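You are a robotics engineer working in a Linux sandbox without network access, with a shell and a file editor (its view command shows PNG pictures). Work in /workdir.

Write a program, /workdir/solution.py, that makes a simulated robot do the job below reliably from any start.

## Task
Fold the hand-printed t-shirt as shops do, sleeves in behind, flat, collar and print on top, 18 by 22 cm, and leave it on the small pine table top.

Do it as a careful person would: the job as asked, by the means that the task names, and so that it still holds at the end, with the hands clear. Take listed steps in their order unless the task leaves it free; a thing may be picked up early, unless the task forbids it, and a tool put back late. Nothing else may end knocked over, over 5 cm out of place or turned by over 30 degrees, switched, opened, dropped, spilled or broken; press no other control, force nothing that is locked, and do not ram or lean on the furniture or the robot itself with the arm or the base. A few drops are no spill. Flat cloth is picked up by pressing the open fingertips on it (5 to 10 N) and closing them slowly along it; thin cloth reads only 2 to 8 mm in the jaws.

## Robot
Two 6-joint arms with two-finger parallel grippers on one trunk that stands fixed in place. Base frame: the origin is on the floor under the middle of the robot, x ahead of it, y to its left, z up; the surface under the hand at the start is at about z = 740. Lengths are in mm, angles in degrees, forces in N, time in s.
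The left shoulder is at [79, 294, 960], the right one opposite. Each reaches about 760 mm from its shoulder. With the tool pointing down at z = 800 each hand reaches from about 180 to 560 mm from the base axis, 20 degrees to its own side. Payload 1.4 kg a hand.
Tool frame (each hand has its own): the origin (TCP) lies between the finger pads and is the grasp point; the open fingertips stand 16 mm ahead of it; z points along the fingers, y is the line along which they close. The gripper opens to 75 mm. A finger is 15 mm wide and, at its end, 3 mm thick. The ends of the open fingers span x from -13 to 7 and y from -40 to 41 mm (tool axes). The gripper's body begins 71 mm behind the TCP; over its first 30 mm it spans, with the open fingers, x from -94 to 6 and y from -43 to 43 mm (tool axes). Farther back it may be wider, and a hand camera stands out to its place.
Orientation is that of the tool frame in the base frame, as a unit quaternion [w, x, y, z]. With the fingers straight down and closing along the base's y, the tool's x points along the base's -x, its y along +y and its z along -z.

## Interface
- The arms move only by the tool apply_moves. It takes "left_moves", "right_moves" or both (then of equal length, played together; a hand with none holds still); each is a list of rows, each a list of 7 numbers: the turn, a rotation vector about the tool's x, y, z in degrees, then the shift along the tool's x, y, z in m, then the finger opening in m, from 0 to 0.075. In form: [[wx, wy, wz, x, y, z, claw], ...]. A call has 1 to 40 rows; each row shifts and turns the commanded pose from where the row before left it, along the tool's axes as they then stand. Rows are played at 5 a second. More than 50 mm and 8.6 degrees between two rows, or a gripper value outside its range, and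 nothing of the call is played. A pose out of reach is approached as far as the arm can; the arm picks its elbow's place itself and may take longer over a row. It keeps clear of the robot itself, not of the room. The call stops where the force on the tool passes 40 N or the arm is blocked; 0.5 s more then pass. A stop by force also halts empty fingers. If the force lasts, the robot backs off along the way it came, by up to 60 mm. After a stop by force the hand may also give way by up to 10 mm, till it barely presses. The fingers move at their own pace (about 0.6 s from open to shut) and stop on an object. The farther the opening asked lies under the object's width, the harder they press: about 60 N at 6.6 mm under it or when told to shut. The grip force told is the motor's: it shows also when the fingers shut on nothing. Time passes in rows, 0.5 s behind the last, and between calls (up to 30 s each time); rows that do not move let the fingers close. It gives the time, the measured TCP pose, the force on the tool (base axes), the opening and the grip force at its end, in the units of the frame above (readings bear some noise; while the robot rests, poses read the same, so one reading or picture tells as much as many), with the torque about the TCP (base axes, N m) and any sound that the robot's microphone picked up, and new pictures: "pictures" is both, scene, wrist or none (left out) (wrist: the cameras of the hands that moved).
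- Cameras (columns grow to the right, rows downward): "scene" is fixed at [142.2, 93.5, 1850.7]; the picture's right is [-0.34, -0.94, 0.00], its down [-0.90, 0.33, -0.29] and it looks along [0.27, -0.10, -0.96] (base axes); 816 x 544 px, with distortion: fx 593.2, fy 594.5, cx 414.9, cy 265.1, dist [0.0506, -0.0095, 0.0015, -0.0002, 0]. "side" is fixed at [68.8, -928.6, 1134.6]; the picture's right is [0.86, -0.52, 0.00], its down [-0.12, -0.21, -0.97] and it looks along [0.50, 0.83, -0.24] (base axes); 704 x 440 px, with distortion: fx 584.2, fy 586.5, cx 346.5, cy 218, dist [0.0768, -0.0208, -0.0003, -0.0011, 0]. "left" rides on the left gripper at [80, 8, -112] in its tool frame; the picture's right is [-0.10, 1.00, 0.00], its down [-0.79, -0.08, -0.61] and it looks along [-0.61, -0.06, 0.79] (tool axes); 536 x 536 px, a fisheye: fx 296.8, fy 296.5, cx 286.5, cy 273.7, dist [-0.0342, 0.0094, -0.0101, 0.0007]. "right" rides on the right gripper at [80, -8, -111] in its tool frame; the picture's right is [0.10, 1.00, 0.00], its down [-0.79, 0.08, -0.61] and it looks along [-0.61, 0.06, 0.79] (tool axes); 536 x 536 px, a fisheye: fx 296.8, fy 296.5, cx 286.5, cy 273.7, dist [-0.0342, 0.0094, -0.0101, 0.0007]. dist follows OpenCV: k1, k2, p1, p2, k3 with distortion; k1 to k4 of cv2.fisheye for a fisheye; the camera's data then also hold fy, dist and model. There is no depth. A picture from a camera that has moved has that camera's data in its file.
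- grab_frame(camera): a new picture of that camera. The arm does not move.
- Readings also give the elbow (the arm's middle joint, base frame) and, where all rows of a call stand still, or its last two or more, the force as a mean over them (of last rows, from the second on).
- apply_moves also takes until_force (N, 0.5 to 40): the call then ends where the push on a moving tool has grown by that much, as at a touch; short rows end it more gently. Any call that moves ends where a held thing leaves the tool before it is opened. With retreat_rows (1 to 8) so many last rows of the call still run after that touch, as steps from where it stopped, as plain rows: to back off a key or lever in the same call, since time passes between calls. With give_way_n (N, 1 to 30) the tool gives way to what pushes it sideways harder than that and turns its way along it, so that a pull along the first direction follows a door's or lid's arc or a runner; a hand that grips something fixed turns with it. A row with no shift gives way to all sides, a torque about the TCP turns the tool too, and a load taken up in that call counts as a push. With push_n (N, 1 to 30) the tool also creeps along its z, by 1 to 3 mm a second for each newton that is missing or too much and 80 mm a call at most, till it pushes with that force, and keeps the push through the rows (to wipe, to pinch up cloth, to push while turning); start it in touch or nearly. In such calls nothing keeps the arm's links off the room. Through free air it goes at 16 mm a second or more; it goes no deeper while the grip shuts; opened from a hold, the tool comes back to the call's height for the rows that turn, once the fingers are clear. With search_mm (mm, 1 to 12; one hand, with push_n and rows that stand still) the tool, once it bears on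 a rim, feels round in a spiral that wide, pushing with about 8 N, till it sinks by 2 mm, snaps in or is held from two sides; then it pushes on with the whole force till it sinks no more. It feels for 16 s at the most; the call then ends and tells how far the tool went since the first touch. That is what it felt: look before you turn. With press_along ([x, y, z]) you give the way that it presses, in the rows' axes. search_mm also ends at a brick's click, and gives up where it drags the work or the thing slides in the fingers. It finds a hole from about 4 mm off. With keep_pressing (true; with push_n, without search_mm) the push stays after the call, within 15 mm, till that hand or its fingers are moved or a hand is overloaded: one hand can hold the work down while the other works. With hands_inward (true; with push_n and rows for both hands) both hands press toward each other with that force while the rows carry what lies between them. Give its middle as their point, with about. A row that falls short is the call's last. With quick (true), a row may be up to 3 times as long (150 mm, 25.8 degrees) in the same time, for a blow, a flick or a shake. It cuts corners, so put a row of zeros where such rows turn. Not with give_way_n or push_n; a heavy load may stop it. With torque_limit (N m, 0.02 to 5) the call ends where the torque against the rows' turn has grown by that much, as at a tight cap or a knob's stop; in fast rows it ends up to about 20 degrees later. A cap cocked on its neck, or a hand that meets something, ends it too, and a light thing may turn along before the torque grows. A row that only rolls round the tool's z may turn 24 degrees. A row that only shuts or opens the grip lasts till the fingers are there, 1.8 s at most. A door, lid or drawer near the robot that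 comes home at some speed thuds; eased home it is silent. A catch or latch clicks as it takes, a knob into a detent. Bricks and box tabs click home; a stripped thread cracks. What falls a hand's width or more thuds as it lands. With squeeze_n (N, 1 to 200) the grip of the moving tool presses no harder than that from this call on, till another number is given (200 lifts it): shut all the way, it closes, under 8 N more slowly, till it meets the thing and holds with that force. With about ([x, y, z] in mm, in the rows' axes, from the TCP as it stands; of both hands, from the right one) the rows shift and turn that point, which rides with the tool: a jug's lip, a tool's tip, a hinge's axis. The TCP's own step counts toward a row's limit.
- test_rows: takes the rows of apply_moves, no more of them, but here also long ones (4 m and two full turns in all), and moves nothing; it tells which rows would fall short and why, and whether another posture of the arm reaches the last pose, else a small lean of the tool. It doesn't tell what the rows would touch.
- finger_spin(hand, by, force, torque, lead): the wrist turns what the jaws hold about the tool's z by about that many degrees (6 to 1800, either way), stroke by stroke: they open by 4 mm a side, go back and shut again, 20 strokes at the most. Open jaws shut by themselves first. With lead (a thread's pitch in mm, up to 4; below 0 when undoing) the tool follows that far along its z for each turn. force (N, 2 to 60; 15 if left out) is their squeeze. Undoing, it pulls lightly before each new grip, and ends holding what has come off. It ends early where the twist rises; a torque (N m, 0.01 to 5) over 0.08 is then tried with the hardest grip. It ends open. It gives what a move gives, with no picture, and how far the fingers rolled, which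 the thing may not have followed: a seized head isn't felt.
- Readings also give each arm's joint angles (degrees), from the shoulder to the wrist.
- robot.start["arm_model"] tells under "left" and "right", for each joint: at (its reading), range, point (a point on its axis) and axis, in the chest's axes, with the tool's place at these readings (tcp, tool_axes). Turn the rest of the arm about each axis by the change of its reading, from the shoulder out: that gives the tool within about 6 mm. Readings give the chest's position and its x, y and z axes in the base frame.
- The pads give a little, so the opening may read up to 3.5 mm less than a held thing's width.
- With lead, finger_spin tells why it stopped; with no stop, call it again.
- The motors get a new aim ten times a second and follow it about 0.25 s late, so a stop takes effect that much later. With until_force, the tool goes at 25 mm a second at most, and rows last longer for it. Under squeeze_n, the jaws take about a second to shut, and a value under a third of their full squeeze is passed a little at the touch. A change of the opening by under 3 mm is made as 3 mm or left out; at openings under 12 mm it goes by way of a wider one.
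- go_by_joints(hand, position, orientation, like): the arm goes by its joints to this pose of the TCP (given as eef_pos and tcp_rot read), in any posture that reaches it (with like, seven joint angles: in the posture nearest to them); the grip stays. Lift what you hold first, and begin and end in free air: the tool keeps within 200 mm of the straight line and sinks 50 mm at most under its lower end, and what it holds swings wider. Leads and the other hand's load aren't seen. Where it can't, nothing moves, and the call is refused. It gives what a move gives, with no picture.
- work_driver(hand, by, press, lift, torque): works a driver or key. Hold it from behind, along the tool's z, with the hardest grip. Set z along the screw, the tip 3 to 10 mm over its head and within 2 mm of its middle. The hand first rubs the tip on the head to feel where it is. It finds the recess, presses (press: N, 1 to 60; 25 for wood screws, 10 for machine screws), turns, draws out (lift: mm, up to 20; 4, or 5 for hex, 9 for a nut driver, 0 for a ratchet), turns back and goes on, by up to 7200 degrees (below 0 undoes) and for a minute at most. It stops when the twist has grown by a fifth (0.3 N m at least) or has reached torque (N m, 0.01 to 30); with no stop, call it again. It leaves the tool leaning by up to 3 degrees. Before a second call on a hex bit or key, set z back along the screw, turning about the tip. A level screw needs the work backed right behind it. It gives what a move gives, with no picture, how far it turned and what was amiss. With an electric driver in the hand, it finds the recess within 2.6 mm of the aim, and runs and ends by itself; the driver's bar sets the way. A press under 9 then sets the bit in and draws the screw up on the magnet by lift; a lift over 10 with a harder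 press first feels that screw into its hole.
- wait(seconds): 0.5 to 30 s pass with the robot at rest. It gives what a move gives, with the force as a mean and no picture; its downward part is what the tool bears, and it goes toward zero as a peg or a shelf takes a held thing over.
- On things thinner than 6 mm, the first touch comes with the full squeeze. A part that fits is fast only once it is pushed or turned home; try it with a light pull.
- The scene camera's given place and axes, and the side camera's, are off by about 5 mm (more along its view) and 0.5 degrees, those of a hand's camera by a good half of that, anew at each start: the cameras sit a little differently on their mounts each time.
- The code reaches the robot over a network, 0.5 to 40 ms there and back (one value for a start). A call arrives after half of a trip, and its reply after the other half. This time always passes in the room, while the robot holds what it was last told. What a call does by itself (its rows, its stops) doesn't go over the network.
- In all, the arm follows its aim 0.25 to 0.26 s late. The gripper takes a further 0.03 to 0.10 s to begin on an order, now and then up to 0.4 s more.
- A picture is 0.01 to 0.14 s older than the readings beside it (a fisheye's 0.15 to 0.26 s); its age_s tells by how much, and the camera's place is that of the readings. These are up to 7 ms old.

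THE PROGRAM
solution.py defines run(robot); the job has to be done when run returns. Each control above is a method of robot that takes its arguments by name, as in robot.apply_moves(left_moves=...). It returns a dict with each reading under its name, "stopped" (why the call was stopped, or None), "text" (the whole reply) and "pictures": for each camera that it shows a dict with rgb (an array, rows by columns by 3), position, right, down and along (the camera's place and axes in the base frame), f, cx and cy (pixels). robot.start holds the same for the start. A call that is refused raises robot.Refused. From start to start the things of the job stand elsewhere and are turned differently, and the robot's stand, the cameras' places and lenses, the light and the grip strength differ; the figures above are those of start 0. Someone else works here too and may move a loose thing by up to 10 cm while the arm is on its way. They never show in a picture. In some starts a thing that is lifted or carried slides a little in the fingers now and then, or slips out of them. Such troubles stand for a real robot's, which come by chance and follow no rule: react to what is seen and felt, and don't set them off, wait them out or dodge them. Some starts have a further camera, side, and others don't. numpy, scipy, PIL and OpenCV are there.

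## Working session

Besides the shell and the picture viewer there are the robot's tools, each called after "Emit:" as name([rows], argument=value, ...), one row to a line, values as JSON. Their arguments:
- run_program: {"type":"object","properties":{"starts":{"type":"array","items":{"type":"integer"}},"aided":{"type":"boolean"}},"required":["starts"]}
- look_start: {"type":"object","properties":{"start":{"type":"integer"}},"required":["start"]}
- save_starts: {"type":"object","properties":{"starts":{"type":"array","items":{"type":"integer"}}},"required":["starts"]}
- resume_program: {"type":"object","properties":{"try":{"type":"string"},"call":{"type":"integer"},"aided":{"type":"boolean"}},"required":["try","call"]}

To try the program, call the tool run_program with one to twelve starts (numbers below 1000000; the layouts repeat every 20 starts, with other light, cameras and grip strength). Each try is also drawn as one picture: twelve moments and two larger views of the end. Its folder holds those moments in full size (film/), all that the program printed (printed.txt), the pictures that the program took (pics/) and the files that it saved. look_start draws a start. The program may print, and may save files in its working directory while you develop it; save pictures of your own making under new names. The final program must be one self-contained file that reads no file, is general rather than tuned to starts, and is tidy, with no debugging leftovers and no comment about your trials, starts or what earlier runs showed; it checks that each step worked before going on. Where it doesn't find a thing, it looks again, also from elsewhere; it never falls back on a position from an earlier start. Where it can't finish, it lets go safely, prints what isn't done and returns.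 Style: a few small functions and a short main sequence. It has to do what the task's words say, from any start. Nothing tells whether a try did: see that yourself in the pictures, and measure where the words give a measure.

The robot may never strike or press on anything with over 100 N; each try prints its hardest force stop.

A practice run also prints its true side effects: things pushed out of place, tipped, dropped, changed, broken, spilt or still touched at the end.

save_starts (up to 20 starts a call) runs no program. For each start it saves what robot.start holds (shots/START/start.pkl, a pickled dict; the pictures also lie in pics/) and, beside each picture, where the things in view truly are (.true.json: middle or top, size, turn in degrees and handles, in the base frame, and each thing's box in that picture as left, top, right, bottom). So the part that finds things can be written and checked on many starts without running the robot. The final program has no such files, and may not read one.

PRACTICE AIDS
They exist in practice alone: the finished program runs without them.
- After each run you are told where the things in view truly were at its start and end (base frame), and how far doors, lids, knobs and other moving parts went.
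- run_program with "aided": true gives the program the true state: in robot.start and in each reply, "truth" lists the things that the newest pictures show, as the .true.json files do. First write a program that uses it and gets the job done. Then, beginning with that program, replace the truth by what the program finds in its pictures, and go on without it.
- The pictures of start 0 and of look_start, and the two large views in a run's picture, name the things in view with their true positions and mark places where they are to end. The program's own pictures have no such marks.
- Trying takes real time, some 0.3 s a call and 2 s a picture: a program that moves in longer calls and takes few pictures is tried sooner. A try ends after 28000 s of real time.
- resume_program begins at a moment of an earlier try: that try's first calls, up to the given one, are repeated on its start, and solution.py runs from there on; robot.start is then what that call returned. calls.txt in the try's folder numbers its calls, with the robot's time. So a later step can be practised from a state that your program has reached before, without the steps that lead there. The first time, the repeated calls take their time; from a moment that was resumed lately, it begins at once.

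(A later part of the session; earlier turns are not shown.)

View /workdir/dev/a.png

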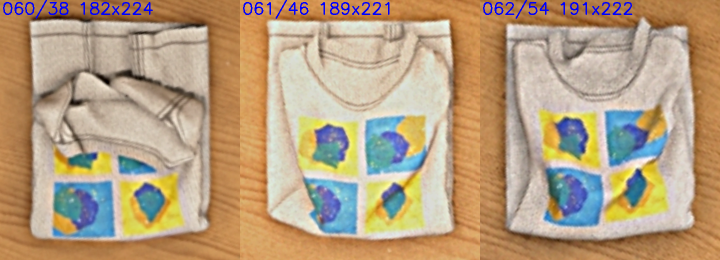

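```bash
cd /workdir && wc -l dev/p_*.py && cat dev/p_head.py && cat dev/p_job.py
```

```text
   46 dev/p_dbg.py
   85 dev/p_head.py
  348 dev/p_job.py
  217 dev/p_move.py
  345 dev/p_see.py
   54 dev/p_slide.py
 1095 total
"""Shop-fold a t-shirt that lies back up on the table.

Each side is laid over the back with its sleeve, and then the chest over the hem. Before each fold
the shirt is slid to where both hands reach it, and after each step it is looked at again.

Lengths are in mm, angles in degrees and forces in N. Places on the shirt are (u, v): u runs from
the middle of the hem to the collar, v across it to the left.
"""
from collections import namedtuple
from contextlib import suppress
from functools import partial

import cv2
import numpy as np
from scipy import ndimage
from scipy.optimize import least_squares
from scipy.spatial.transform import Rotation

Pose = namedtuple("Pose", "tip rot gap")
Grip = namedtuple("Grip", "outer inward opening rot")    # where the outer finger starts, and the way it closes
Hold = namedtuple("Hold", "u v pulled yaw")    # the point of the cloth in a hand, and how far the pinch pulled it out
Place = namedtuple("Place", "middle heading spots swerve lean back", defaults=[0, 0, 0])
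SideFold = namedtuple("SideFold", "side bite dip allowance sweep_height")

# The job
WIDTH, LENGTH, TOLERANCE = 180.0, 220.0, 20
PRINT_REACH = 117    # how far from the last fold the print shows when nothing lies on it
TABLE_Z = 740.0
WORK_MIDDLE = np.array([450.0, -70.0])
OVERHANG_X = 220    # cloth is looked for from here on, even if the table begins farther off
GRID_ORIGIN, GRID_SHAPE = np.array([50.0, -750.0]), (900, 1300)    # top view, 1 mm a pixel

# The robot
HANDS = ("left", "right")
SIDE = {"left": 1, "right": -1}
SHOULDER = {"left": np.array([60.0, 300.0]), "right": np.array([60.0, -300.0])}
TIP = np.array([-3.0, 0.0, 16.0])    # middle of the fingertips, tool axes
CAMERA_END = np.array([105.0, 0.0, -112.0])    # outer end of a hand's camera, tool axes
STAND_FRONT, STAND_TOP = 145, 890    # with room to spare
REST_REACH, REST_Z = 261, 1000.0    # of a hand that is out of the way, from its shoulder
LOOKOUT = np.array([300.0, 120.0, 1040.0])    # of the left hand
EASY_STRETCH, MAX_STRETCH = 492, 503
MAX_TILT, MAX_PINCH_TILT = 36, 20
STIFFNESS = 0.7    # of an arm, N per mm
FIRST_LEEWAY = np.array([10, 10, 10, 4, 4, 4.0])    # how far a hand may be from its readings: shift, turn
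LATER_LEEWAY = np.array([6, 6, 6, 1, 1, 1.0])
SLIDE_FORCE, PINCH_FORCE, CREASE_FORCE, PAT_FORCE = 2, 7.5, 12, 8

# The side folds, for which the left hand takes the hem and the right one the cuff. The outer finger
# starts at bite from the cloth's corner; dip rolls it down where the arm's give would lift it.
FIRST_SIDE = SideFold(side=-1, bite={"left": (0, -5), "right": (4.5, 0)}, dip={"left": 0, "right": 0},
                      allowance={"left": 3, "right": 6}, sweep_height={"left": 17, "right": 15})
SECOND_SIDE = SideFold(side=1, bite={"left": (0, -5), "right": (8, -5)}, dip={"left": 0, "right": 3},
                       allowance={"left": -16, "right": -7}, sweep_height={"left": 21, "right": 19})
HEM_U = 30
OUTWARD = {"left": 90, "right": 76}    # headings on the shirt: square to the body's edge, and down the sleeve
OPENING = {"left": 30, "right": 33}
LET_GO_ANGLE = {"left": 140, "right": 160}    # of the swing about the crease
SLACK = {"left": 14, "right": 24}    # given to the cloth late in that swing, so that it drags nothing
RUN_UP = {"left": 22, "right": 32}
SWEEP_LINES = ({"left": 8, "right": -12}, {"right": -34})    # along u, from where the hands held the cloth

# The last fold
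CREASE_SPOTS = ((215, 78), (245, 78), (275, 78), (305, 78))    # (u, v) on either side
SHOULDER_BITE = {"left": (10, 8), "right": (-7, -13)}    # from the strip's upper corners
LIFT_X, LIFT_HEIGHT = 275, 230
LAY_ANGLES, LAY_ASIDE = (90, 160), (-20, -3)    # the swing about the crease, and its v at either end
SPREAD, FOLD_ALLOWANCE = 4, 12
RELEASE_GAP, FOLLOW_THROUGH = 24, np.array([-50, 0, -10])
STROKE_HEIGHTS = (33, 29, 25)
STROKE_LEAN = {"left": -80, "right": 30}
PATS = ((90, 68), (-18, 68), (28, 55))    # u below 0 is counted from the fold


class Trouble(Exception):
    """The job cannot go on."""


class Mishap(Trouble):
    """A step went wrong, but may be tried again."""


class Slip(Mishap):
    """The cloth has left a hand."""



# ---------------------------------------------------------------- handling the cloth

def see(arms, read, table=True):
    """Read a sight of the shirt, taken with the hands aside; failing that, look again, also with the hands' cameras."""
    for camera in ("scene", "scene", *HANDS):
        arms.park()
        if camera in HANDS:
            arms.move({camera: Pose(LOOKOUT * [1, SIDE[camera], 1], tool(0, 15), 75)}, pictures="none")
        try:
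            return read(Sight(arms.picture(camera), TABLE_Z + 3, table))
        except Trouble as trouble:
            print(f"In the {camera} camera's picture, {trouble}.")
    raise Trouble("the shirt was not found as it should lie")


def look(arms, shirt):
    """See where the shirt lies now, and that it has the shape it should have."""
    see(arms, shirt.locate, shirt.table)


def set_down(arms, shirt, pose_at, hover, low, force):
    """Bring both hands down on the cloth along pose_at(hand, height).

    They check their aim at the height hover, and feel their way from low on.
    """
    def poses(height):
        return {hand: arms.within_reach(hand, pose_at(hand, height)) for hand in HANDS}

    arms.move(poses(100))
    arms.move(poses(hover), step=25, pictures="wrist")
    if shirt.sight.outdated_by(arms.picture("scene")):
        raise Mishap("the shirt has been moved")
    for hand in HANDS:
        arms.calibrate(hand, shirt.sight)
    arms.steer({hand: [pose] for hand, pose in poses(low).items()})
    arms.touch(force)


def slide(arms, shirt, place):
    """Press the shut hands on the shirt near its leading edges, and slide it to a place."""
    start, middle = shirt.frame, np.array([shirt.length / 2, 0])
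    turn, shift = wrapped(place.heading - start.heading), place.middle - start.world(middle)

    def spot(hand, share):
        way = start.world(middle) + share * shift + [place.swerve * np.sin(np.pi * share), 0]
        return Frame.placing(middle, way, start.heading + share * turn).world(place.spots[hand])

    def pose(hand, share, height, lead=0.0):
        yaw = turn * (share - 0.5) / 2 - 62 * SIDE[hand]
        return arms.reaching(hand, above(spot(hand, share) + lead, height), yaw, int(place.lean * share ** 2))

    log("slide", place.middle, place.heading)  #DBG
    set_down(arms, shirt, lambda hand, height: pose(hand, 0, height), 80, 14, SLIDE_FORCE)
    off = {hand: arms.actual(hand).tip[:2] - spot(hand, 0) for hand in HANDS}
    travel = max(np.linalg.norm(spot(hand, 1) - spot(hand, 0)) for hand in HANDS)
    shares = np.linspace(0, 1, 3 + int(travel / 14))[1:]
    for part in np.array_split(shares, 1 + len(shares) // 6) + [1 - place.back * np.array([0, 0.5, 1, 1])]:
        arms.press({hand: [pose(hand, share, arms.aimed(hand).tip[2] - TABLE_Z, off[hand] + arms.lag(hand)[:2])
                           for share in part] for hand in HANDS}, SLIDE_FORCE)
    shirt.frame = Frame.placing(middle, place.middle, place.heading)
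    look(arms, shirt)


def pinch(arms, shirt, grips, follow, thickness):
    """Pinch up cloth of this thickness with both hands, and give where each inner finger truly came down.

    While a hand shuts, it moves inward by the share follow of half its opening.
    """
    half = {hand: grip.inward * grip.opening / 2 for hand, grip in grips.items()}

    def pose(hand, height):
        return Pose(above(grips[hand].outer + half[hand], height), grips[hand].rot, grips[hand].opening)

    def closing(hand, share):
        aim = arms.aimed(hand)
        return Pose(aim.tip + np.r_[half[hand], 0] * follow * share, aim.rot, grips[hand].opening * (1 - share))

    set_down(arms, shirt, pose, 30, 8, PINCH_FORCE)
    arms.press({hand: [arms.aimed(hand)] for hand in HANDS}, PINCH_FORCE, pictures="wrist")
    for hand in HANDS:
        arms.calibrate(hand, shirt.sight)
        log("   miss", hand, arms.actual(hand).tip - pose(hand, 0).tip, "stretch", stretch(hand, arms.read(hand)), "tilt", np.degrees(np.arccos(-arms.actual(hand).rot.apply([0, 0, 1])[2])))  #DBG
        arms.level(hand, thickness)
    inner = {hand: arms.actual(hand).tip[:2] + half[hand] for hand in HANDS}
    arms.press({hand: [closing(hand, share) for share in (0.3, 0.55, 1, 1, 1, 1)] for hand in HANDS}, PINCH_FORCE)
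    log("   GAPS", [arms.read(hand).gap for hand in HANDS]); snap(arms, *HANDS)  #DBG
    if len(shirt.folded_sides) in FORCED: FORCED.remove(len(shirt.folded_sides)); raise Mishap("forced")  #DBG
    if min(arms.read(hand).gap for hand in HANDS) < 0.7 * thickness:
        raise Mishap("a hand did not catch the cloth")
    return inner


def lift(arms, paths, **options):
    """Carry the pinched cloth up along paths; should it slip from a hand, the other one puts it back."""
    try:
        arms.follow(paths, **options)
    except Slip:
        arms.move({hand: poses[0] for hand, poses in paths.items()}, step=25)
        raise


def lay(arms, paths, **options):
    """Carry the pinched cloth down to the ends of paths, even if it slips from a hand on the way."""
    with suppress(Slip):
        arms.follow(paths, **options)
    with suppress(Slip):
        arms.follow({hand: [poses[-1]] * 2 for hand, poses in paths.items()}, **options)


def sweep(arms, strokes, heights, pose_at):
    """Stroke with shut fingers from one place to another, low over the cloth, which unrolls a curled edge."""
    def pose(hand, share, rise=0):
        start, end = strokes[hand]
        return pose_at(hand, above(start + share * (end - start), heights[hand] + rise))

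    arms.rise(max(heights.values()) + 50)
    arms.follow({hand: [pose(hand, 0, rise) for rise in (55, 30, 30)] for hand in strokes})
    for rise in (10, 0):
        arms.steer({hand: [pose(hand, 0, rise)] * 2 for hand in strokes})
    for shares in ((0.15, 0.3), (0.45, 0.6), (0.8, 1, 1)):
        arms.steer({hand: [pose(hand, share) for share in shares] for hand in strokes})
    # Backing off takes the pull off a cuff that a finger may have got into.
    back = {hand: 1 - 20 / np.linalg.norm(end - start) for hand, (start, end) in strokes.items()}
    arms.steer({hand: [pose(hand, back[hand], rise) for rise in (10, 35)] for hand in strokes})


def press_on(arms, frame, spots, pose_at, force):
    """Press the shut fingers on the cloth at each (u, v), one hand on either side of the middle."""
    def poses(u, v, *heights):
        return {hand: [pose_at(hand, above(frame.world([u, -v * SIDE[hand]]), height)) for height in heights]
                for hand in HANDS}

    for spot in spots:
        arms.rise(80)
        arms.follow(poses(*spot, 80, 50, 50))
        arms.steer(poses(*spot, 10))
        arms.press({hand: [arms.aimed(hand)] * 8 for hand in HANDS}, force)


def let_go(arms):
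    """Lift the hands off the table, open them and take them up."""
    with suppress(Slip):
        arms.rise(25)
    arms.rise(25, gap=40)
    arms.rise(115)


# ---------------------------------------------------------------- folding

def take_side(arms, shirt, fold):
    """Pinch up one side at its hem and its cuff; gives each hand's Hold, with v counted towards that side."""
    frame = shirt.frame.towards(fold.side)
    edges = {"left": np.array([HEM_U, shirt.edge(HEM_U, fold.side)]),
             "right": frame.local(shirt.corner(OUTWARD["right"] * fold.side, 200))}
    grips, yaws = {}, {}
    for hand in HANDS:
        outer, inward = frame.world(edges[hand] + fold.bite[hand]), -unit(OUTWARD[hand]) @ frame.axes
        yaws[hand] = closing_yaw(hand, outer, heading_of(inward))
        dip = Rotation.from_rotvec(fold.dip[hand] * np.cross([*inward, 0], [0, 0, 1]), degrees=True)
        grips[hand] = Grip(outer, inward, OPENING[hand],
                           dip * arms.pinching(hand, outer + inward * OPENING[hand] / 2, yaws[hand]))
    holds = {}
    for hand, inner in pinch(arms, shirt, grips, follow=1, thickness=1).items():
        u, v = frame.local(inner)
        pleat = max(0, shirt.reach[hand] - edges[hand][1] - 4)
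        holds[hand] = Hold(u, v + pleat, frame.local(arms.actual(hand).tip[:2])[1] - v, yaws[hand])
    return holds


def fold_side(arms, shirt, fold):
    """Swing one side with its sleeve over onto the back, and stroke it flat."""
    holds = take_side(arms, shirt, fold)
    frame = shirt.frame.towards(fold.side)
    crease = {hand: shirt.next_crease(holds[hand].u) + fold.allowance[hand] for hand in HANDS}
    log("   crease", np.array(list(crease.values())), np.array(list(holds.values())).ravel())  #DBG

    def place(hand, v, du=0):
        return frame.world([holds[hand].u + du, v + holds[hand].pulled])

    def pose_at(hand, tip):
        return arms.reaching(hand, tip, holds[hand].yaw)

    def swing(hand, share):
        angle = share * LET_GO_ANGLE[hand]
        radius = holds[hand].v - crease[hand] - SLACK[hand] * max(0, (angle - 90) / 60)
        across, up = unit(angle)
        height = radius * up + (16 * up ** 0.5 if angle < 90 else 8 + 8 * up ** 3)
        return pose_at(hand, above(place(hand, crease[hand] + radius * across), height))

    shares = np.linspace(0, 1, 14)
    lift(arms, {hand: [swing(hand, share) for share in shares[1:9]] for hand in HANDS})
    lay(arms, {hand: [swing(hand, share) for share in shares[9:]] for hand in HANDS})
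    arms.follow({hand: [arms.aimed(hand)._replace(gap=65)] * 3 for hand in HANDS})
    start = {hand: frame.local(arms.actual(hand).tip[:2])[1] - holds[hand].pulled + RUN_UP[hand] for hand in HANDS}
    end = {hand: 2 * crease[hand] - shirt.reach[hand] + 12 for hand in HANDS}
    for lines in SWEEP_LINES:
        strokes = {hand: (place(hand, start[hand], du), place(hand, end[hand], du)) for hand, du in lines.items()}
        sweep(arms, strokes, fold.sweep_height, pose_at)
    shirt.note_fold(fold.side)
    look(arms, shirt)


def facing_inward(hand, heading):
    """The turn of a hand that closes along a heading, its body leaning away from the other hand."""
    return tool(heading + 90 * SIDE[hand], 20, heading + 90 * SIDE[hand])


def set_creases(arms, shirt):
    """Press the strip's edges flat where the last fold will cross them; loose edges would tuck in there."""
    def pose_at(hand, tip):
        return arms.within_reach(hand, Pose(tip, facing_inward(hand, shirt.frame.heading), 0))

    press_on(arms, shirt.frame, CREASE_SPOTS, pose_at, CREASE_FORCE)
    look(arms, shirt)


def take_shoulders(arms, shirt):
    """Pinch up the folded strip at its upper corners; gives half the distance between the hands."""
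    corners = {hand: shirt.corner(-55 * SIDE[hand], 70) for hand in HANDS}
    heading = heading_of(corners["right"] - corners["left"]) - 90
    grips = {hand: Grip(Frame(corners[hand], heading).world(SHOULDER_BITE[hand]), -unit(heading), 40,
                        facing_inward(hand, heading)) for hand in HANDS}
    shirt.follow_lower_half()
    log("   shoulders", heading, shirt.frame.heading)  #DBG
    pinch(arms, shirt, grips, follow=0.5, thickness=2)
    return (grips["right"].outer - grips["left"].outer) @ unit(heading + 90) / 2


def fold_in_half(arms, shirt):
    """Lift the strip by its shoulders, which draws the hem within reach, and lay the chest over onto the hem."""
    set_creases(arms, shirt)
    span = take_shoulders(arms, shirt) + SPREAD

    def paths(way, gap=0):
        return {hand: [Pose(above(shirt.frame.world([u, v - SIDE[hand] * span]), height),
                            facing_inward(hand, shirt.frame.heading), gap) for u, v, height in way] for hand in HANDS}

    taken, aside = np.mean([shirt.frame.local(arms.actual(hand).tip[:2]) for hand in HANDS], axis=0)
    drawn = shirt.frame.world([taken, 0])[0] - LIFT_X
    lift(arms, paths([(taken + drawn * share ** 2 - 30 * np.sin(np.pi * share), aside * (1 - share), LIFT_HEIGHT * share)
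                      for share in [*np.linspace(0, 1, 9)[1:], 1, 1]]), step=25)
    snap(arms, "side")  #DBG
    shirt.follow_hem(arms.picture("scene"), drawn + 0.6 * LIFT_HEIGHT)
    log("   hem", shirt.frame.origin, shirt.frame.heading)  #DBG
    crease, radius = LENGTH + FOLD_ALLOWANCE, shirt.length - 70 - LENGTH
    way = [(crease + (radius - (angle - 90) / 6) * unit(angle)[0], aside, 15 + (radius - 7) * unit(angle)[1])
           for angle, aside in zip(np.linspace(*LAY_ANGLES, 8), np.linspace(*LAY_ASIDE, 8))]
    lay(arms, paths(way), step=25)
    snap(arms, "side")  #DBG
    # Going on with the fingers just open tips the collar over, which would else stay curled back.
    arms.follow(paths([way[-1]] * 3, RELEASE_GAP))
    arms.follow(paths([way[-1] + share * FOLLOW_THROUGH for share in (0.3, 0.6, 1, 1)], RELEASE_GAP))
    snap(arms, "side")  #DBG


def over_packet(arms, packet, hand, tip):
    """The pose of a shut hand over the folded shirt, leaning so that the arms keep apart."""
    rot = tool(-62 * SIDE[hand], 32, packet.frame.heading + 180 + STROKE_LEAN[hand])
    return arms.within_reach(hand, Pose(tip, rot, 0))


def stroke_collar(arms, packet, height):
    """Stroke the folded shirt from its fold to beyond its collar."""
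    strokes = {hand: packet.frame.world([[u, -58 * SIDE[hand]] for u in (packet.length - 50, -15)]) for hand in HANDS}
    sweep(arms, strokes, dict.fromkeys(HANDS, height), partial(over_packet, arms, packet))


def pat(arms, packet):
    """Press the folded shirt flat."""
    press_on(arms, packet.frame, [(u % packet.length, v) for u, v in PATS], partial(over_packet, arms, packet), PAT_FORCE)


def finish(arms, shirt):
    """Stroke the folded shirt till its collar lies clear of the print, pat it flat and check its size."""
    def measure():
        packet = see(arms, Packet, shirt.table)
        log("PACKET", packet.width, packet.length, packet.print_reach); snap(arms, "side", "scene")  #DBG
        return packet

    def work_on(packet, step, *args):
        if abs(wrapped(packet.frame.heading - shirt.frame.heading)) > 35:
            return packet
        with suppress(Mishap):
            step(arms, packet, *args)
        return measure()

    packet = measure()
    for height in STROKE_HEIGHTS:
        packet = work_on(packet, stroke_collar, height)
        if packet.print_reach > PRINT_REACH:
            break
    else:
        raise Trouble("the collar and the print do not lie flat on top")
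    packet = work_on(packet, pat)
    print(f"The folded shirt measures {packet.width:.0f} by {packet.length:.0f} mm.")
    if max(abs(packet.width - WIDTH), abs(packet.length - LENGTH)) > TOLERANCE:
        raise Trouble("the folded shirt is not of the size asked for")


# ---------------------------------------------------------------- the job

def work_places(shirt):
    """Where the shirt has to lie for each fold so that both hands reach, and by which spots it is slid there."""
    x, y = shirt.frame.world([shirt.length / 2, 0])
    top, half, front = shirt.length, shirt.reach["left"], shirt.table_front
    return (Place([max(np.clip(x, 465, 490), front + 242), np.clip(y, -130, -50)], -70,
                  {"left": [50, half - 26], "right": [top - 106, 16 - half]}),
            Place([max(322, front + 78), -115], -91, {"left": [25, -43], "right": [top - 56, -43]}),
            Place([max(250, front + 10) + top / 2, 25], -170, {"left": [125, 62], "right": [top - 56, -58]},
                  swerve=max(0, front - 235), lean=28, back=0.07))


def work_at(arms, shirt, place, make_fold, *args):
    """Bring the shirt to a place and make a fold there, starting over after a mishap."""
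    for _ in range(6):
        try:
            off = np.linalg.norm(shirt.frame.world([shirt.length / 2, 0]) - place.middle)
            if off < 45 and abs(wrapped(shirt.frame.heading - place.heading)) < 20:
                return make_fold(arms, shirt, *args)
            slide(arms, shirt, place)
        except Mishap as mishap:
            print(f"Trying again: {mishap}.")
            log("MISHAP", mishap); snap(arms, *HANDS)  #DBG
            let_go(arms)
            look(arms, shirt)
    raise Trouble("a fold failed time after time")


def run(robot):
    arms = Arms(robot)
    try:
        shirt = see(arms, Shirt)
        vary(shirt)  #DBG
        first, second, last = work_places(shirt)
        work_at(arms, shirt, first, fold_side, FIRST_SIDE)
        work_at(arms, shirt, second, fold_side, SECOND_SIDE)
        work_at(arms, shirt, last, fold_in_half)
        finish(arms, shirt)
    except (Trouble, robot.Refused) as trouble:
        print(f"Not done: {trouble}.")
        log("TROUBLE", trouble); snap(arms, "side", "scene")  #DBG
        with suppress(Trouble, robot.Refused):
            let_go(arms)
            arms.park()
    except Exception:  #DBG
        import traceback; log("CRASH", traceback.format_exc())  #DBG
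```

```bash
cd /workdir && cat dev/p_move.py
```

```text
# ---------------------------------------------------------------- moving

def above(xy, height):
    return np.array([xy[0], xy[1], TABLE_Z + height])


def tool(yaw, tilt=0.0, towards=0.0):
    """Fingers down and closing across the heading yaw, their ends swung out by tilt towards a heading."""
    swing = Rotation.from_rotvec(tilt * np.r_[unit(towards - 90), 0], degrees=True)
    return swing * Rotation.from_euler("yz", [180, yaw], degrees=True)


def closing_yaw(hand, xy, closing):
    """Of the two yaws that close the fingers along a heading, the one that faces away from the shoulder."""
    outward = heading_of(xy - SHOULDER[hand])
    return outward + (closing - outward) % 180 - 90


def stretch(hand, tcp):
    """How far the arm's two long links must span for a pose of the TCP."""
    wrist = tcp.tip - tcp.rot.apply([44, 0, 166])
    out, along = wrist[:2] - SHOULDER[hand], tcp.rot.apply([0, 0, 1])
    last = np.array([along[:2] @ out / np.linalg.norm(out), along[2]])
    return np.linalg.norm([np.linalg.norm(out) - 20, wrist[2] - 960] - 74 * last / np.linalg.norm(last))


def near_stand(tcp):
    """Whether the hand's camera would be close to the plate that the arms stand on."""
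    x, _, z = tcp.tip + tcp.rot.apply(CAMERA_END)
    return x < STAND_FRONT and z < STAND_TOP


def resting_pose(hand, eye):
    """Where a hand hides nothing from a camera at eye: aside, and swung back if the camera looks from that side."""
    swing = 105 if SIDE[hand] * eye[1] > 0.65 * (eye[2] - TABLE_Z) else 57.5
    xy = SHOULDER[hand] + REST_REACH * unit(SIDE[hand] * swing)
    return Pose(np.r_[xy, REST_Z], tool(SIDE[hand] * (swing - 7.5)), 0)


def rows_between(start, end, count):
    """Rows of apply_moves that lead straight from one TCP pose to another."""
    turn = (start.rot.inv() * end.rot).as_rotvec() / count
    step = (end.tip - start.tip) / count / 1000
    return [[*np.degrees(turn), *(start.rot * Rotation.from_rotvec(k * turn)).inv().apply(step), end.gap / 1000]
            for k in range(count)]


class Arms:
    """Moves the fingertips to poses in the room, allowing for what the readings are off by."""

    def __init__(self, robot):
        self.robot, self.reply = robot, robot.start
        self.aim = {hand: self.read(hand) for hand in HANDS}
        self.rest = {hand: resting_pose(hand, robot.start["pictures"]["scene"]["position"]) for hand in HANDS}
        self.error = {hand: np.zeros(6) for hand in HANDS}
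        self.leeway = {hand: FIRST_LEEWAY for hand in HANDS}
        self.offsets = {hand: [] for hand in HANDS}
        for hand in HANDS:
            self.find_fingertips(hand)

    def read(self, hand):
        """The TCP as the readings give it."""
        w, *xyz = self.reply[hand + "_tcp_rot"]
        gap = float(np.clip(self.reply[hand + "_finger_gap"], 0, 75))
        return Pose(np.array(self.reply[hand + "_eef_pos"], float), Rotation.from_quat([*xyz, w]), gap)

    def fingertips(self, hand):
        return TIP + np.median(self.offsets[hand] or [np.zeros(3)], axis=0)

    def in_room(self, hand, tcp):
        shift, turn = self.error[hand][:3], Rotation.from_rotvec(self.error[hand][3:], degrees=True)
        return Pose(tcp.tip + tcp.rot.apply(self.fingertips(hand)) + shift, turn * tcp.rot, tcp.gap)

    def in_readings(self, hand, pose):
        rot = Rotation.from_rotvec(-self.error[hand][3:], degrees=True) * pose.rot
        return Pose(pose.tip - self.error[hand][:3] - rot.apply(self.fingertips(hand)), rot, pose.gap)

    def actual(self, hand):
        return self.in_room(hand, self.read(hand))

    def aimed(self, hand):
        return self.in_room(hand, self.aim[hand])

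    def lag(self, hand):
        """How far the fingertips are short of their aim."""
        return self.aimed(hand).tip - self.actual(hand).tip

    def reaching(self, hand, tip, yaw, least_tilt=0):
        """The most upright pose of the shut hand, with this yaw, that reaches a point."""
        for tilt in range(least_tilt, MAX_TILT + 1):
            pose = Pose(tip, tool(yaw, tilt, heading_of(tip[:2] - SHOULDER[hand])), 0)
            if stretch(hand, self.in_readings(hand, pose)) < EASY_STRETCH:
                break
        return pose

    def pinching(self, hand, xy, yaw):
        """The most upright turn with this yaw, and both fingertips at one height, that reaches a place."""
        for tilt in range(MAX_PINCH_TILT + 1):
            pose = Pose(above(xy, 0), tool(yaw, tilt, yaw), 0)
            if stretch(hand, self.in_readings(hand, pose)) < EASY_STRETCH:
                break
        return pose.rot

    def within_reach(self, hand, pose):
        """A pose, drawn towards the shoulder as far as the arm's reach demands."""
        back = np.r_[-unit(heading_of(pose.tip[:2] - SHOULDER[hand])), 0]
        return pose._replace(tip=pose.tip + back * max(0, stretch(hand, self.in_readings(hand, pose)) - MAX_STRETCH))

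    def follow(self, paths, step=45, **options):
        """Lead each hand through its list of poses; the lists are of one length."""
        rows = {hand: [] for hand in paths}
        for poses in zip(*paths.values()):
            ends = {hand: self.in_readings(hand, pose) for hand, pose in zip(paths, poses)}
            if any(near_stand(end) for end in ends.values()):
                raise Trouble("a hand would come too near the robot's stand")
            count = 1 + int(max(max(np.linalg.norm(end.tip - self.aim[hand].tip) / step,
                                    np.degrees((self.aim[hand].rot.inv() * end.rot).magnitude()) / 8)
                                for hand, end in ends.items()))
            for hand, end in ends.items():
                rows[hand] += rows_between(self.aim[hand], end, count)
                self.aim[hand] = end
        if "pictures" in options:
            for hand in paths:
                rows[hand] += rows_between(self.aim[hand], self.aim[hand], 2)
        for first in range(0, len(rows[hand]), 40):
            moves = {hand + "_moves": np.array(rows[hand][first:first + 40]).tolist() for hand in paths}
            self.reply = self.robot.apply_moves(**moves, **options)
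            log_call(self, paths, options)  #DBG
            stopped = self.reply["stopped"]
            if stopped or "short" in self.reply["text"]:
                self.aim.update({hand: self.read(hand)._replace(gap=self.aim[hand].gap) for hand in paths})
            if stopped:
                raise (Slip if "left the tool" in stopped else Mishap)(stopped)

    def move(self, poses, **options):
        self.follow({hand: [pose] for hand, pose in poses.items()}, **options)

    def steer(self, paths):
        """Follow paths, leading each hand by as much as it lags now."""
        self.follow({hand: [pose._replace(tip=pose.tip + self.lag(hand)) for pose in poses]
                     for hand, poses in paths.items()}, step=25)

    def press(self, paths, force, **options):
        """Follow paths while the fingertips bear on the table."""
        down = np.mean([self.aim[hand].rot.inv().apply([0, 0, -1]) for hand in paths], axis=0)
        self.follow(paths, push_n=force, press_along=(down / np.linalg.norm(down)).tolist(), **options)
        for hand in paths:
            aim, along = self.aim[hand], self.aim[hand].rot.apply(down)
            crept = (self.read(hand).tip[2] - force / STIFFNESS - aim.tip[2]) / along[2]
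            self.aim[hand] = aim._replace(tip=aim.tip + crept * along)

    def touch(self, force):
        """Let both hands sink till they bear on the cloth."""
        for _ in range(16):
            before = {hand: self.read(hand).tip[2] for hand in HANDS}
            self.press({hand: [self.aimed(hand)] * 3 for hand in HANDS}, force)
            if all(before[hand] - self.read(hand).tip[2] < 1.5 and self.actual(hand).tip[2] < TABLE_Z + 18
                   and self.reply[hand + "_wrist_force"][2] > 0.4 * force for hand in HANDS):
                return
        raise Mishap("the hands did not come to bear on the table")

    def level(self, hand, height):
        """Take it that the fingertips are now at this height over the table."""
        self.error[hand][2] += TABLE_Z + height - self.actual(hand).tip[2]

    def find_fingertips(self, hand):
        tcp = self.read(hand)
        offset = fingertip_offset(self.reply["pictures"][hand], tcp.tip, tcp.rot, tcp.gap) if tcp.gap > 25 else None
        if offset is not None:
            self.offsets[hand].append(offset)

    def calibrate(self, hand, sight):
        """Find from the hand's newest picture where it truly is."""
        self.find_fingertips(hand)
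        camera, tcp = self.reply["pictures"][hand], self.read(hand)
        pivot = tcp.tip + tcp.rot.apply(self.fingertips(hand))
        error, agreeing = match_outline(camera, pivot, sight, self.error[hand], self.leeway[hand])
        log("calibrate", hand, error, agreeing)  #DBG
        if agreeing:
            self.error[hand], self.leeway[hand] = error, LATER_LEEWAY

    def rise(self, height, gap=None):
        """Lift both hands straight up to at least this height over the table."""
        poses = {}
        for hand in HANDS:
            aim, tip = self.aimed(hand), self.actual(hand).tip
            pose = Pose(above(tip, max(height, tip[2] - TABLE_Z)), aim.rot, aim.gap if gap is None else gap)
            poses[hand] = self.within_reach(hand, pose)
        self.move(poses, step=25)

    def go_aside(self, hand):
        """Send a hand to its resting place; tells whether it got there."""
        rest = self.rest[hand]._replace(gap=self.aim[hand].gap)
        with suppress(self.robot.Refused):
            self.reply = self.robot.go_by_joints(hand=hand, position=rest.tip.tolist(),
                                                 orientation=np.roll(rest.rot.as_quat(), 1).tolist())
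        arrived = np.linalg.norm(self.read(hand).tip - rest.tip) < 40
        if not arrived: log("park failed", hand, self.reply["stopped"], self.reply["text"][:300])  #DBG
        self.aim[hand] = rest if arrived else self.read(hand)._replace(gap=rest.gap)
        return arrived

    def park(self):
        """Take the hands out of the scene camera's view of the table, the nearer one first."""
        self.rise(115)
        waiting = sorted(HANDS, key=lambda hand: self.read(hand).tip[0])
        for _ in range(4):
            waiting = [hand for hand in waiting if not self.go_aside(hand)]
            if not waiting:
                return
            self.move({hand: self.aimed(hand)._replace(tip=self.actual(hand).tip + [-15, 45 * SIDE[hand], 25])
                       for hand in waiting})
        raise Trouble("the hands cannot be taken aside")

    def picture(self, camera):
        return self.robot.grab_frame(camera=camera)["pictures"][camera]
```

```bash
cd /workdir && cat dev/p_see.py
```

```text
# ---------------------------------------------------------------- seeing

def project(camera, points):
    """Pixels of base-frame points."""
    axes = np.array([camera["right"], camera["down"], camera["along"]])
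    x, y, z = np.moveaxis((points - camera["position"]) @ axes.T, -1, 0)
    k = camera["dist"]
    if camera["model"] == "fisheye":
        r = np.hypot(x, y) + 1e-9
        t = np.arctan2(r, z)
        scale = t * np.polyval([k[3], k[2], k[1], k[0], 1], t * t) / r
        a, b = x * scale, y * scale
    else:
        x, y = x / z, y / z
        r2 = x * x + y * y
        scale = np.polyval([k[4], k[1], k[0], 1], r2)
        a = x * scale + 2 * k[2] * x * y + k[3] * (r2 + 2 * x * x)
        b = y * scale + 2 * k[3] * x * y + k[2] * (r2 + 2 * y * y)
    return np.stack([camera["f"] * a + camera["cx"], camera["fy"] * b + camera["cy"]], -1)


def fisheye_rays(camera, pixels):
    """Base-frame directions of a hand camera's pixels."""
    a = (pixels[:, 0] - camera["cx"]) / camera["f"]
    b = (pixels[:, 1] - camera["cy"]) / camera["fy"]
    k, bent = camera["dist"], np.hypot(a, b) + 1e-9
    t = bent
    for _ in range(8):
        t = bent / np.polyval([k[3], k[2], k[1], k[0], 1], t * t)
    local = np.stack([np.sin(t) * a / bent, np.sin(t) * b / bent, np.cos(t)], -1)
    return local @ np.array([camera["right"], camera["down"], camera["along"]])


def top_view(camera, z):
    """The picture laid onto the level plane at height z; black where it shows nothing."""
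    x, y = np.indices(GRID_SHAPE) + GRID_ORIGIN[:, None, None]
    pixels = project(camera, np.dstack([x, y, np.full(GRID_SHAPE, z)])).astype(np.float32)
    return cv2.remap(np.ascontiguousarray(camera["rgb"]), pixels[..., 0], pixels[..., 1], cv2.INTER_LINEAR)


def paleness(rgb):
    """Blue over red, which is low on wood and high on the cloth, and the red itself."""
    rgb = cv2.GaussianBlur(rgb.astype(np.float32), (0, 0), 1.0)
    return (rgb[..., 2] + 2) / (rgb[..., 0] + 2), rgb[..., 0]


def split_level(values):
    """The paleness that parts wood from cloth."""
    return cv2.threshold(np.clip(values * 200, 0, 255).astype(np.uint8), 0, 255, cv2.THRESH_OTSU)[0] / 200


def disc(radius):
    return cv2.getStructuringElement(cv2.MORPH_ELLIPSE, (2 * radius + 1, 2 * radius + 1))


def grown(mask, radius):
    """A mask widened by radius, or narrowed where that is below 0."""
    change = cv2.dilate if radius > 0 else cv2.erode
    return change(mask.astype(np.uint8), disc(abs(radius))) > 0


def signed_distance(mask):
    """Distance from a mask's outline, above 0 inside it."""
    inside, outside = (cv2.distanceTransform(m.astype(np.uint8), cv2.DIST_L2, cv2.DIST_MASK_PRECISE)
                       for m in (mask, ~mask))
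    return cv2.GaussianBlur(np.where(mask, inside - 0.5, 0.5 - outside).astype(float), (0, 0), 1.0)


def sample(grid, points):
    """Values of a top-view array at base-frame points."""
    return ndimage.map_coordinates(grid, (points[:, :2] - GRID_ORIGIN).T, order=1, mode="nearest")


def extent(mask):
    """The rows at which a mask's columns mostly begin and end."""
    return int(np.median(mask.argmax(axis=0))), len(mask) - int(np.percentile(mask[::-1].argmax(axis=0), 25))


class Sight:
    """The shirt as a camera shows it: the pale patch that wood surrounds, on the table top if that is known."""

    def __init__(self, camera, z, table=True):
        self.z, self.eye, self.rgb = z, np.array(camera["position"]), top_view(camera, z)
        pale, red = paleness(self.rgb)
        shown = grown(self.rgb.any(axis=2), -3)
        lit = shown & (red > 0.5 * np.percentile(red[shown], 90))
        self.level = split_level(pale[lit])
        self.wood = lit & table & (pale < self.level)
        labels, _ = ndimage.label(grown(grown(lit & table & (pale >= self.level), -4), 4))
        best, self.mask = 0, None
        for label in np.nonzero(np.bincount(labels.ravel())[1:] > 8000)[0] + 1:
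            patch = ndimage.binary_fill_holes(labels == label)
            share = self.wood[grown(patch, 12) & ~grown(patch, 6) & table].mean()
            off = np.linalg.norm(np.argwhere(patch).mean(axis=0) + GRID_ORIGIN - WORK_MIDDLE)
            score = share ** 4 * patch.sum() / (1 + (off / 200) ** 2)
            if share > 0.6 and score > best:
                best, self.mask = score, patch
        if self.mask is None:
            raise Trouble("the shirt is not in view")
        self.points = np.argwhere(self.mask) + GRID_ORIGIN
        self.depth = signed_distance(self.mask)
        self.clear = grown(grown(self.wood | self.mask, 5), -12)
        self.outline = np.argwhere(self.mask & ~grown(self.mask, -1) & self.clear) + GRID_ORIGIN

    def table(self):
        """The table top that the shirt lies on, as a mask, and the x of its near edge."""
        green = cv2.GaussianBlur(self.rgb[..., 1], (0, 0), 3)
        ring = self.wood & grown(self.mask, 30)
        top = grown(self.mask, 8) | (self.wood & (green > 0.75 * np.median(green[ring])))
        labels, _ = ndimage.label(grown(grown(top, -6), 6))
        top = labels == np.bincount(labels[self.mask]).argmax()
        near, far = extent(top[:, self.mask.any(axis=0)])
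        right, left = extent(top[self.mask.any(axis=1)].T)
        top[:], top[min(near + 3, int(OVERHANG_X - GRID_ORIGIN[0])):far - 3, right + 3:left - 3] = False, True
        return top, near + GRID_ORIGIN[0]

    def cloth_and_wood(self, camera):
        """Where a newer picture plainly shows cloth, and where wood; the arms are neither."""
        pale, red = paleness(top_view(camera, self.z))
        before = self.rgb[..., 0]
        return ((pale >= self.level) & (red > 0.75 * np.median(before[self.mask])),
                (pale < self.level) & (red > 0.6 * np.median(before[self.wood])))

    def outdated_by(self, camera):
        """Whether a newer picture from the same place shows wood where the cloth was."""
        if np.linalg.norm(camera["position"] - self.eye) > 10:
            return False
        _, wood = self.cloth_and_wood(camera)
        log("bare", round(100 * wood[(self.depth > 7) & (self.depth < 14)].mean(), 1))  #DBG
        return wood[(self.depth > 7) & (self.depth < 14)].mean() > 0.08


def unit(angle):
    return np.array([np.cos(np.radians(angle)), np.sin(np.radians(angle))])


def heading_of(direction):
    return np.degrees(np.arctan2(direction[1], direction[0]))


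def wrapped(angle):
    return (angle + 180) % 360 - 180


class Frame:
    """Where the shirt lies: the middle of its hem and the heading from there to the collar."""

    def __init__(self, origin, heading, side=1):
        self.origin, self.heading = np.array(origin, float), heading
        self.axes = np.array([unit(heading), unit(heading + 90 * side)])

    def towards(self, side):
        """This frame with v counted towards one side."""
        return Frame(self.origin, self.heading, side)

    def world(self, uv):
        return self.origin + np.asarray(uv) @ self.axes

    def local(self, xy):
        return (np.asarray(xy) - self.origin) @ self.axes.T

    @classmethod
    def placing(cls, uv, xy, heading):
        """The frame with this heading that puts the shirt's point uv at xy."""
        return cls(np.asarray(xy) - cls((0, 0), heading).world(uv), heading)


def open_shirt_frame(sight):
    """The frame of a shirt that lies open: its line of symmetry, towards the wider end."""
    middle = sight.points.mean(axis=0)

    def mirror_misses(x):
        frame = Frame(middle + x[1] * unit(x[0] + 90), x[0])
        return sample(sight.depth, frame.world(frame.local(sight.outline[::4]) * [1, -1]))

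    heading = min(np.arange(0, 180, 3.0), key=lambda a: np.abs(mirror_misses([a, 0])).mean())
    heading, aside = least_squares(mirror_misses, [heading, 0], loss="soft_l1").x
    middle += aside * unit(heading + 90)
    u, v = Frame(middle, heading).local(sight.points).T
    if u[np.abs(v).argmax()] < 0:
        heading, u = heading + 180, -u
    return Frame(middle + np.percentile(u, 0.2) * unit(heading), wrapped(heading))


class Shirt:
    """The measures of the open shirt and its table, taken once, and its frame as last seen."""

    def __init__(self, sight):
        self.frame = open_shirt_frame(sight)
        points = self.frame.local(sight.points)
        u, v = points[:, 0], np.abs(points[:, 1])
        if not (350 < u.max() < 550 and 180 < v.max() < 300):
            raise Trouble("no open shirt is in view")
        self.length = u.max()
        self.reach = {"left": np.percentile(v[u < 0.4 * self.length], 99.5), "right": v.max()}    # of body and sleeve
        self.pattern = Frame((200, -100), 0)
        flat = np.zeros(GRID_SHAPE, np.uint8)
        for side in (1, -1):
            flat[tuple(np.round(self.pattern.world(points * [1, side]) - GRID_ORIGIN).astype(int).T)] = 1
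        self.depth = signed_distance(grown(grown(flat, 2), -2))
        self.sight, self.folded_sides, self.crease = sight, [], None
        self.table, self.table_front = sight.table()

    def inside(self, uv, crease):
        """How far points lie inside the outline, with the folded sides creased that far from the middle."""
        depth = sample(self.depth, self.pattern.world(uv))
        for side in self.folded_sides:
            depth = np.minimum(depth, crease - side * uv[:, 1])
        return depth

    def locate(self, sight):
        """Fit the frame to a new sight, whose outline has to be the expected one."""
        def misses(x):
            return self.inside(Frame(x[:2], x[2]).local(sight.outline[::3]), self.crease or x[3])

        grid = np.argwhere(np.ones((100, 120))) * 5.0 - [20, 300]
        middle = grid[self.inside(grid, WIDTH / 2) > 0].mean(axis=0)
        guesses = [Frame.placing(middle, sight.points.mean(axis=0), self.frame.heading + turn) for turn in (0, -25, 25)]
        best = min((least_squares(misses, [*guess.origin, guess.heading, WIDTH / 2], loss="soft_l1", f_scale=2)
                    for guess in guesses), key=lambda fit: fit.cost)
        log_look(self, sight, best)  #DBG
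        if np.percentile(np.abs(best.fun), 95) > 22 + 6 * len(self.folded_sides):
            raise Trouble("the shirt does not lie flat in the shape it should have")
        self.sight, self.frame, self.crease = sight, Frame(best.x[:2], best.x[2]), self.crease or best.x[3]

    def note_fold(self, side):
        self.folded_sides, self.crease = [*self.folded_sides, side], None

    def edge(self, u, side):
        """How far from the middle the cloth reaches to one side, at this distance from the hem."""
        points = self.frame.local(self.sight.points)
        return np.percentile(side * points[np.abs(points[:, 0] - u) < 8, 1], 99.5)

    def corner(self, heading, within):
        """Where the corner lies that points along a heading on the shirt, within this distance of its top."""
        points = self.frame.local(self.sight.points)
        points = points[points[:, 0] > points[:, 0].max() - within]
        outward = points @ unit(heading)
        return self.frame.world(points[outward > outward.max() - 3].mean(axis=0))

    def next_crease(self, u):
        """How far from the middle the next side has to be creased, for the strip to get its width."""
        return np.clip(WIDTH - self.edge(u, self.folded_sides[0]), 80, 100) if self.folded_sides else WIDTH / 2

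    def follow_lower_half(self):
        """Set the frame along the lower half of the folded strip, which may lie bent."""
        u = self.frame.local(self.sight.points)[:, 0]
        low, high = (self.sight.points[np.abs(u - middle) < 30].mean(axis=0) for middle in (60, 200))
        self.frame = Frame.placing([60, 0], low, heading_of(high - low))

    def follow_hem(self, camera, expected):
        """Set the frame at the hem, after the folded strip was dragged by about the expected length."""
        cloth, wood = self.sight.cloth_and_wood(camera)
        points = self.frame.local(np.argwhere(grown(cloth, 1) & grown(wood, 1))[::2] + GRID_ORIGIN)
        half = (self.edge(40, 1) + self.edge(40, -1)) / 2
        guess = np.array([expected, (self.edge(expected, 1) - self.edge(expected, -1)) / 2, 0])

        def misses(x, points):
            u, v = Frame(x[:2], x[2]).local(points).T
            return np.minimum(u, half - np.abs(v))

        x, points = guess, points[points[:, 0] < expected + 80]
        for gate in (45, 20, 8):
            near = points[np.abs(misses(x, points)) < gate]
            x = least_squares(lambda y: np.r_[misses(y, near) / 3, (y - guess) / [12, 4, 3]], x, loss="soft_l1").x
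        log("   hemfit", guess, x, len(near))  #DBG
        self.frame = Frame(self.frame.world(x[:2]), self.frame.heading + x[2])


class Packet:
    """The folded shirt: its frame (u runs towards the fold), its size, and how far from the fold its print shows."""

    def __init__(self, sight):
        pale = paleness(sight.rgb)[0][sight.mask]
        blue = sight.points[pale > 1.3 * np.median(pale)]
        if len(blue) < 1000:
            raise Trouble("the print is not on top")
        middle, _, angle = cv2.minAreaRect(sight.points.astype(np.float32))
        heading = angle + 90 * round((heading_of(blue.mean(axis=0) - middle) - angle) / 90)
        self.length, self.width = np.ptp(Frame(middle, heading).local(sight.points), axis=0)
        self.frame = Frame.placing([self.length / 2, 0], middle, heading)
        self.print_reach = self.length - np.percentile(self.frame.local(blue)[:, 0], 1)


def cloth_edges(camera):
    """Pixels where cloth meets wood in a hand's picture, and their steps towards the cloth."""
    pale, red = paleness(camera["rgb"])
    lit = grown(red > 0.4 * np.percentile(red, 90), -3)
    cloth = pale > split_level(pale[lit])
    slope = np.dstack(np.gradient(cv2.GaussianBlur(pale, (0, 0), 1.2))[::-1])
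    steep = np.linalg.norm(slope, axis=2)
    edge = cloth & ~grown(cloth, -1) & lit & (steep > 0.03)
    inward = slope[edge] / steep[edge][:, None]
    return (np.argwhere(edge)[:, ::-1] - 0.5 * inward)[::2], inward[::2]


def match_outline(camera, pivot, sight, guess, leeway):
    """Shift and turn (about pivot) a hand's camera until the cloth's edges lie on the sight's outline.

    Gives these six numbers and how many edge pixels agree with them.
    """
    pixels, inward = cloth_edges(camera)
    rays, inner = fisheye_rays(camera, pixels), fisheye_rays(camera, pixels + inward)

    def hits(x, directions):
        turn = Rotation.from_rotvec(x[3:], degrees=True)
        eye, directions = pivot + x[:3] + turn.apply(camera["position"] - pivot), turn.apply(directions)
        return eye + directions * ((sight.z - eye[2]) / np.minimum(directions[:, 2:], -0.02))

    x = np.array(guess, float)
    for gate in (30, 15, 8, 4, 4):
        on, within = hits(x, rays), hits(x, inner)
        pixel = np.maximum(np.linalg.norm(within - on, axis=1), 0.6)
        miss = sample(sight.depth, on) / pixel
        use = (sample(sight.depth, within) / pixel - miss > 0.4) & (np.abs(miss) < gate) & (pixel < 4)
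        use &= sample(sight.clear.astype(np.float32), on) > 0.5
        if use.sum() < 30:
            return np.array(guess, float), 0

        def misses(y):
            edge = sample(sight.depth, hits(y, rays[use])) / pixel[use]
            return np.r_[0.25 * edge / (1 + (4 * edge / gate) ** 2) ** 0.25, (y - guess) / leeway]

        x = least_squares(misses, x, max_nfev=20).x
    return x, int(use.sum())


def fingertip_offset(camera, tcp, rot, gap):
    """How far from their nominal place (tool axes) the hand's camera shows the fingertips."""
    red, found = cv2.GaussianBlur(camera["rgb"][..., 0].astype(np.float32), (0, 0), 0.7), []
    for side in (1, -1):
        nominal = np.array([5.0, side * (gap / 2 + 2), TIP[2]])
        column, row = np.round(project(camera, tcp + rot.apply(nominal))).astype(int) - 28
        window = red[row:row + 56, column:column + 56]
        low, high = np.percentile(window, 3), np.percentile(window[:10], 20)
        dark = np.argwhere(window < low + 0.35 * (high - low))
        if high < 2 * low or dark[:, 0].min() == 0:
            return None
        end = dark[dark[:, 0] < dark[:, 0].min() + 3]
        pixel = np.array([[column + end[:, 1].mean(), row + end[:, 0].min()]])
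        ray, eye = rot.inv().apply(fisheye_rays(camera, pixel)[0]), rot.inv().apply(camera["position"] - tcp)
        found.append(eye + ray * (TIP[2] - eye[2]) / ray[2] - nominal)
    return np.mean(found, axis=0) if np.linalg.norm(found[0] - found[1]) < 4 else None
```

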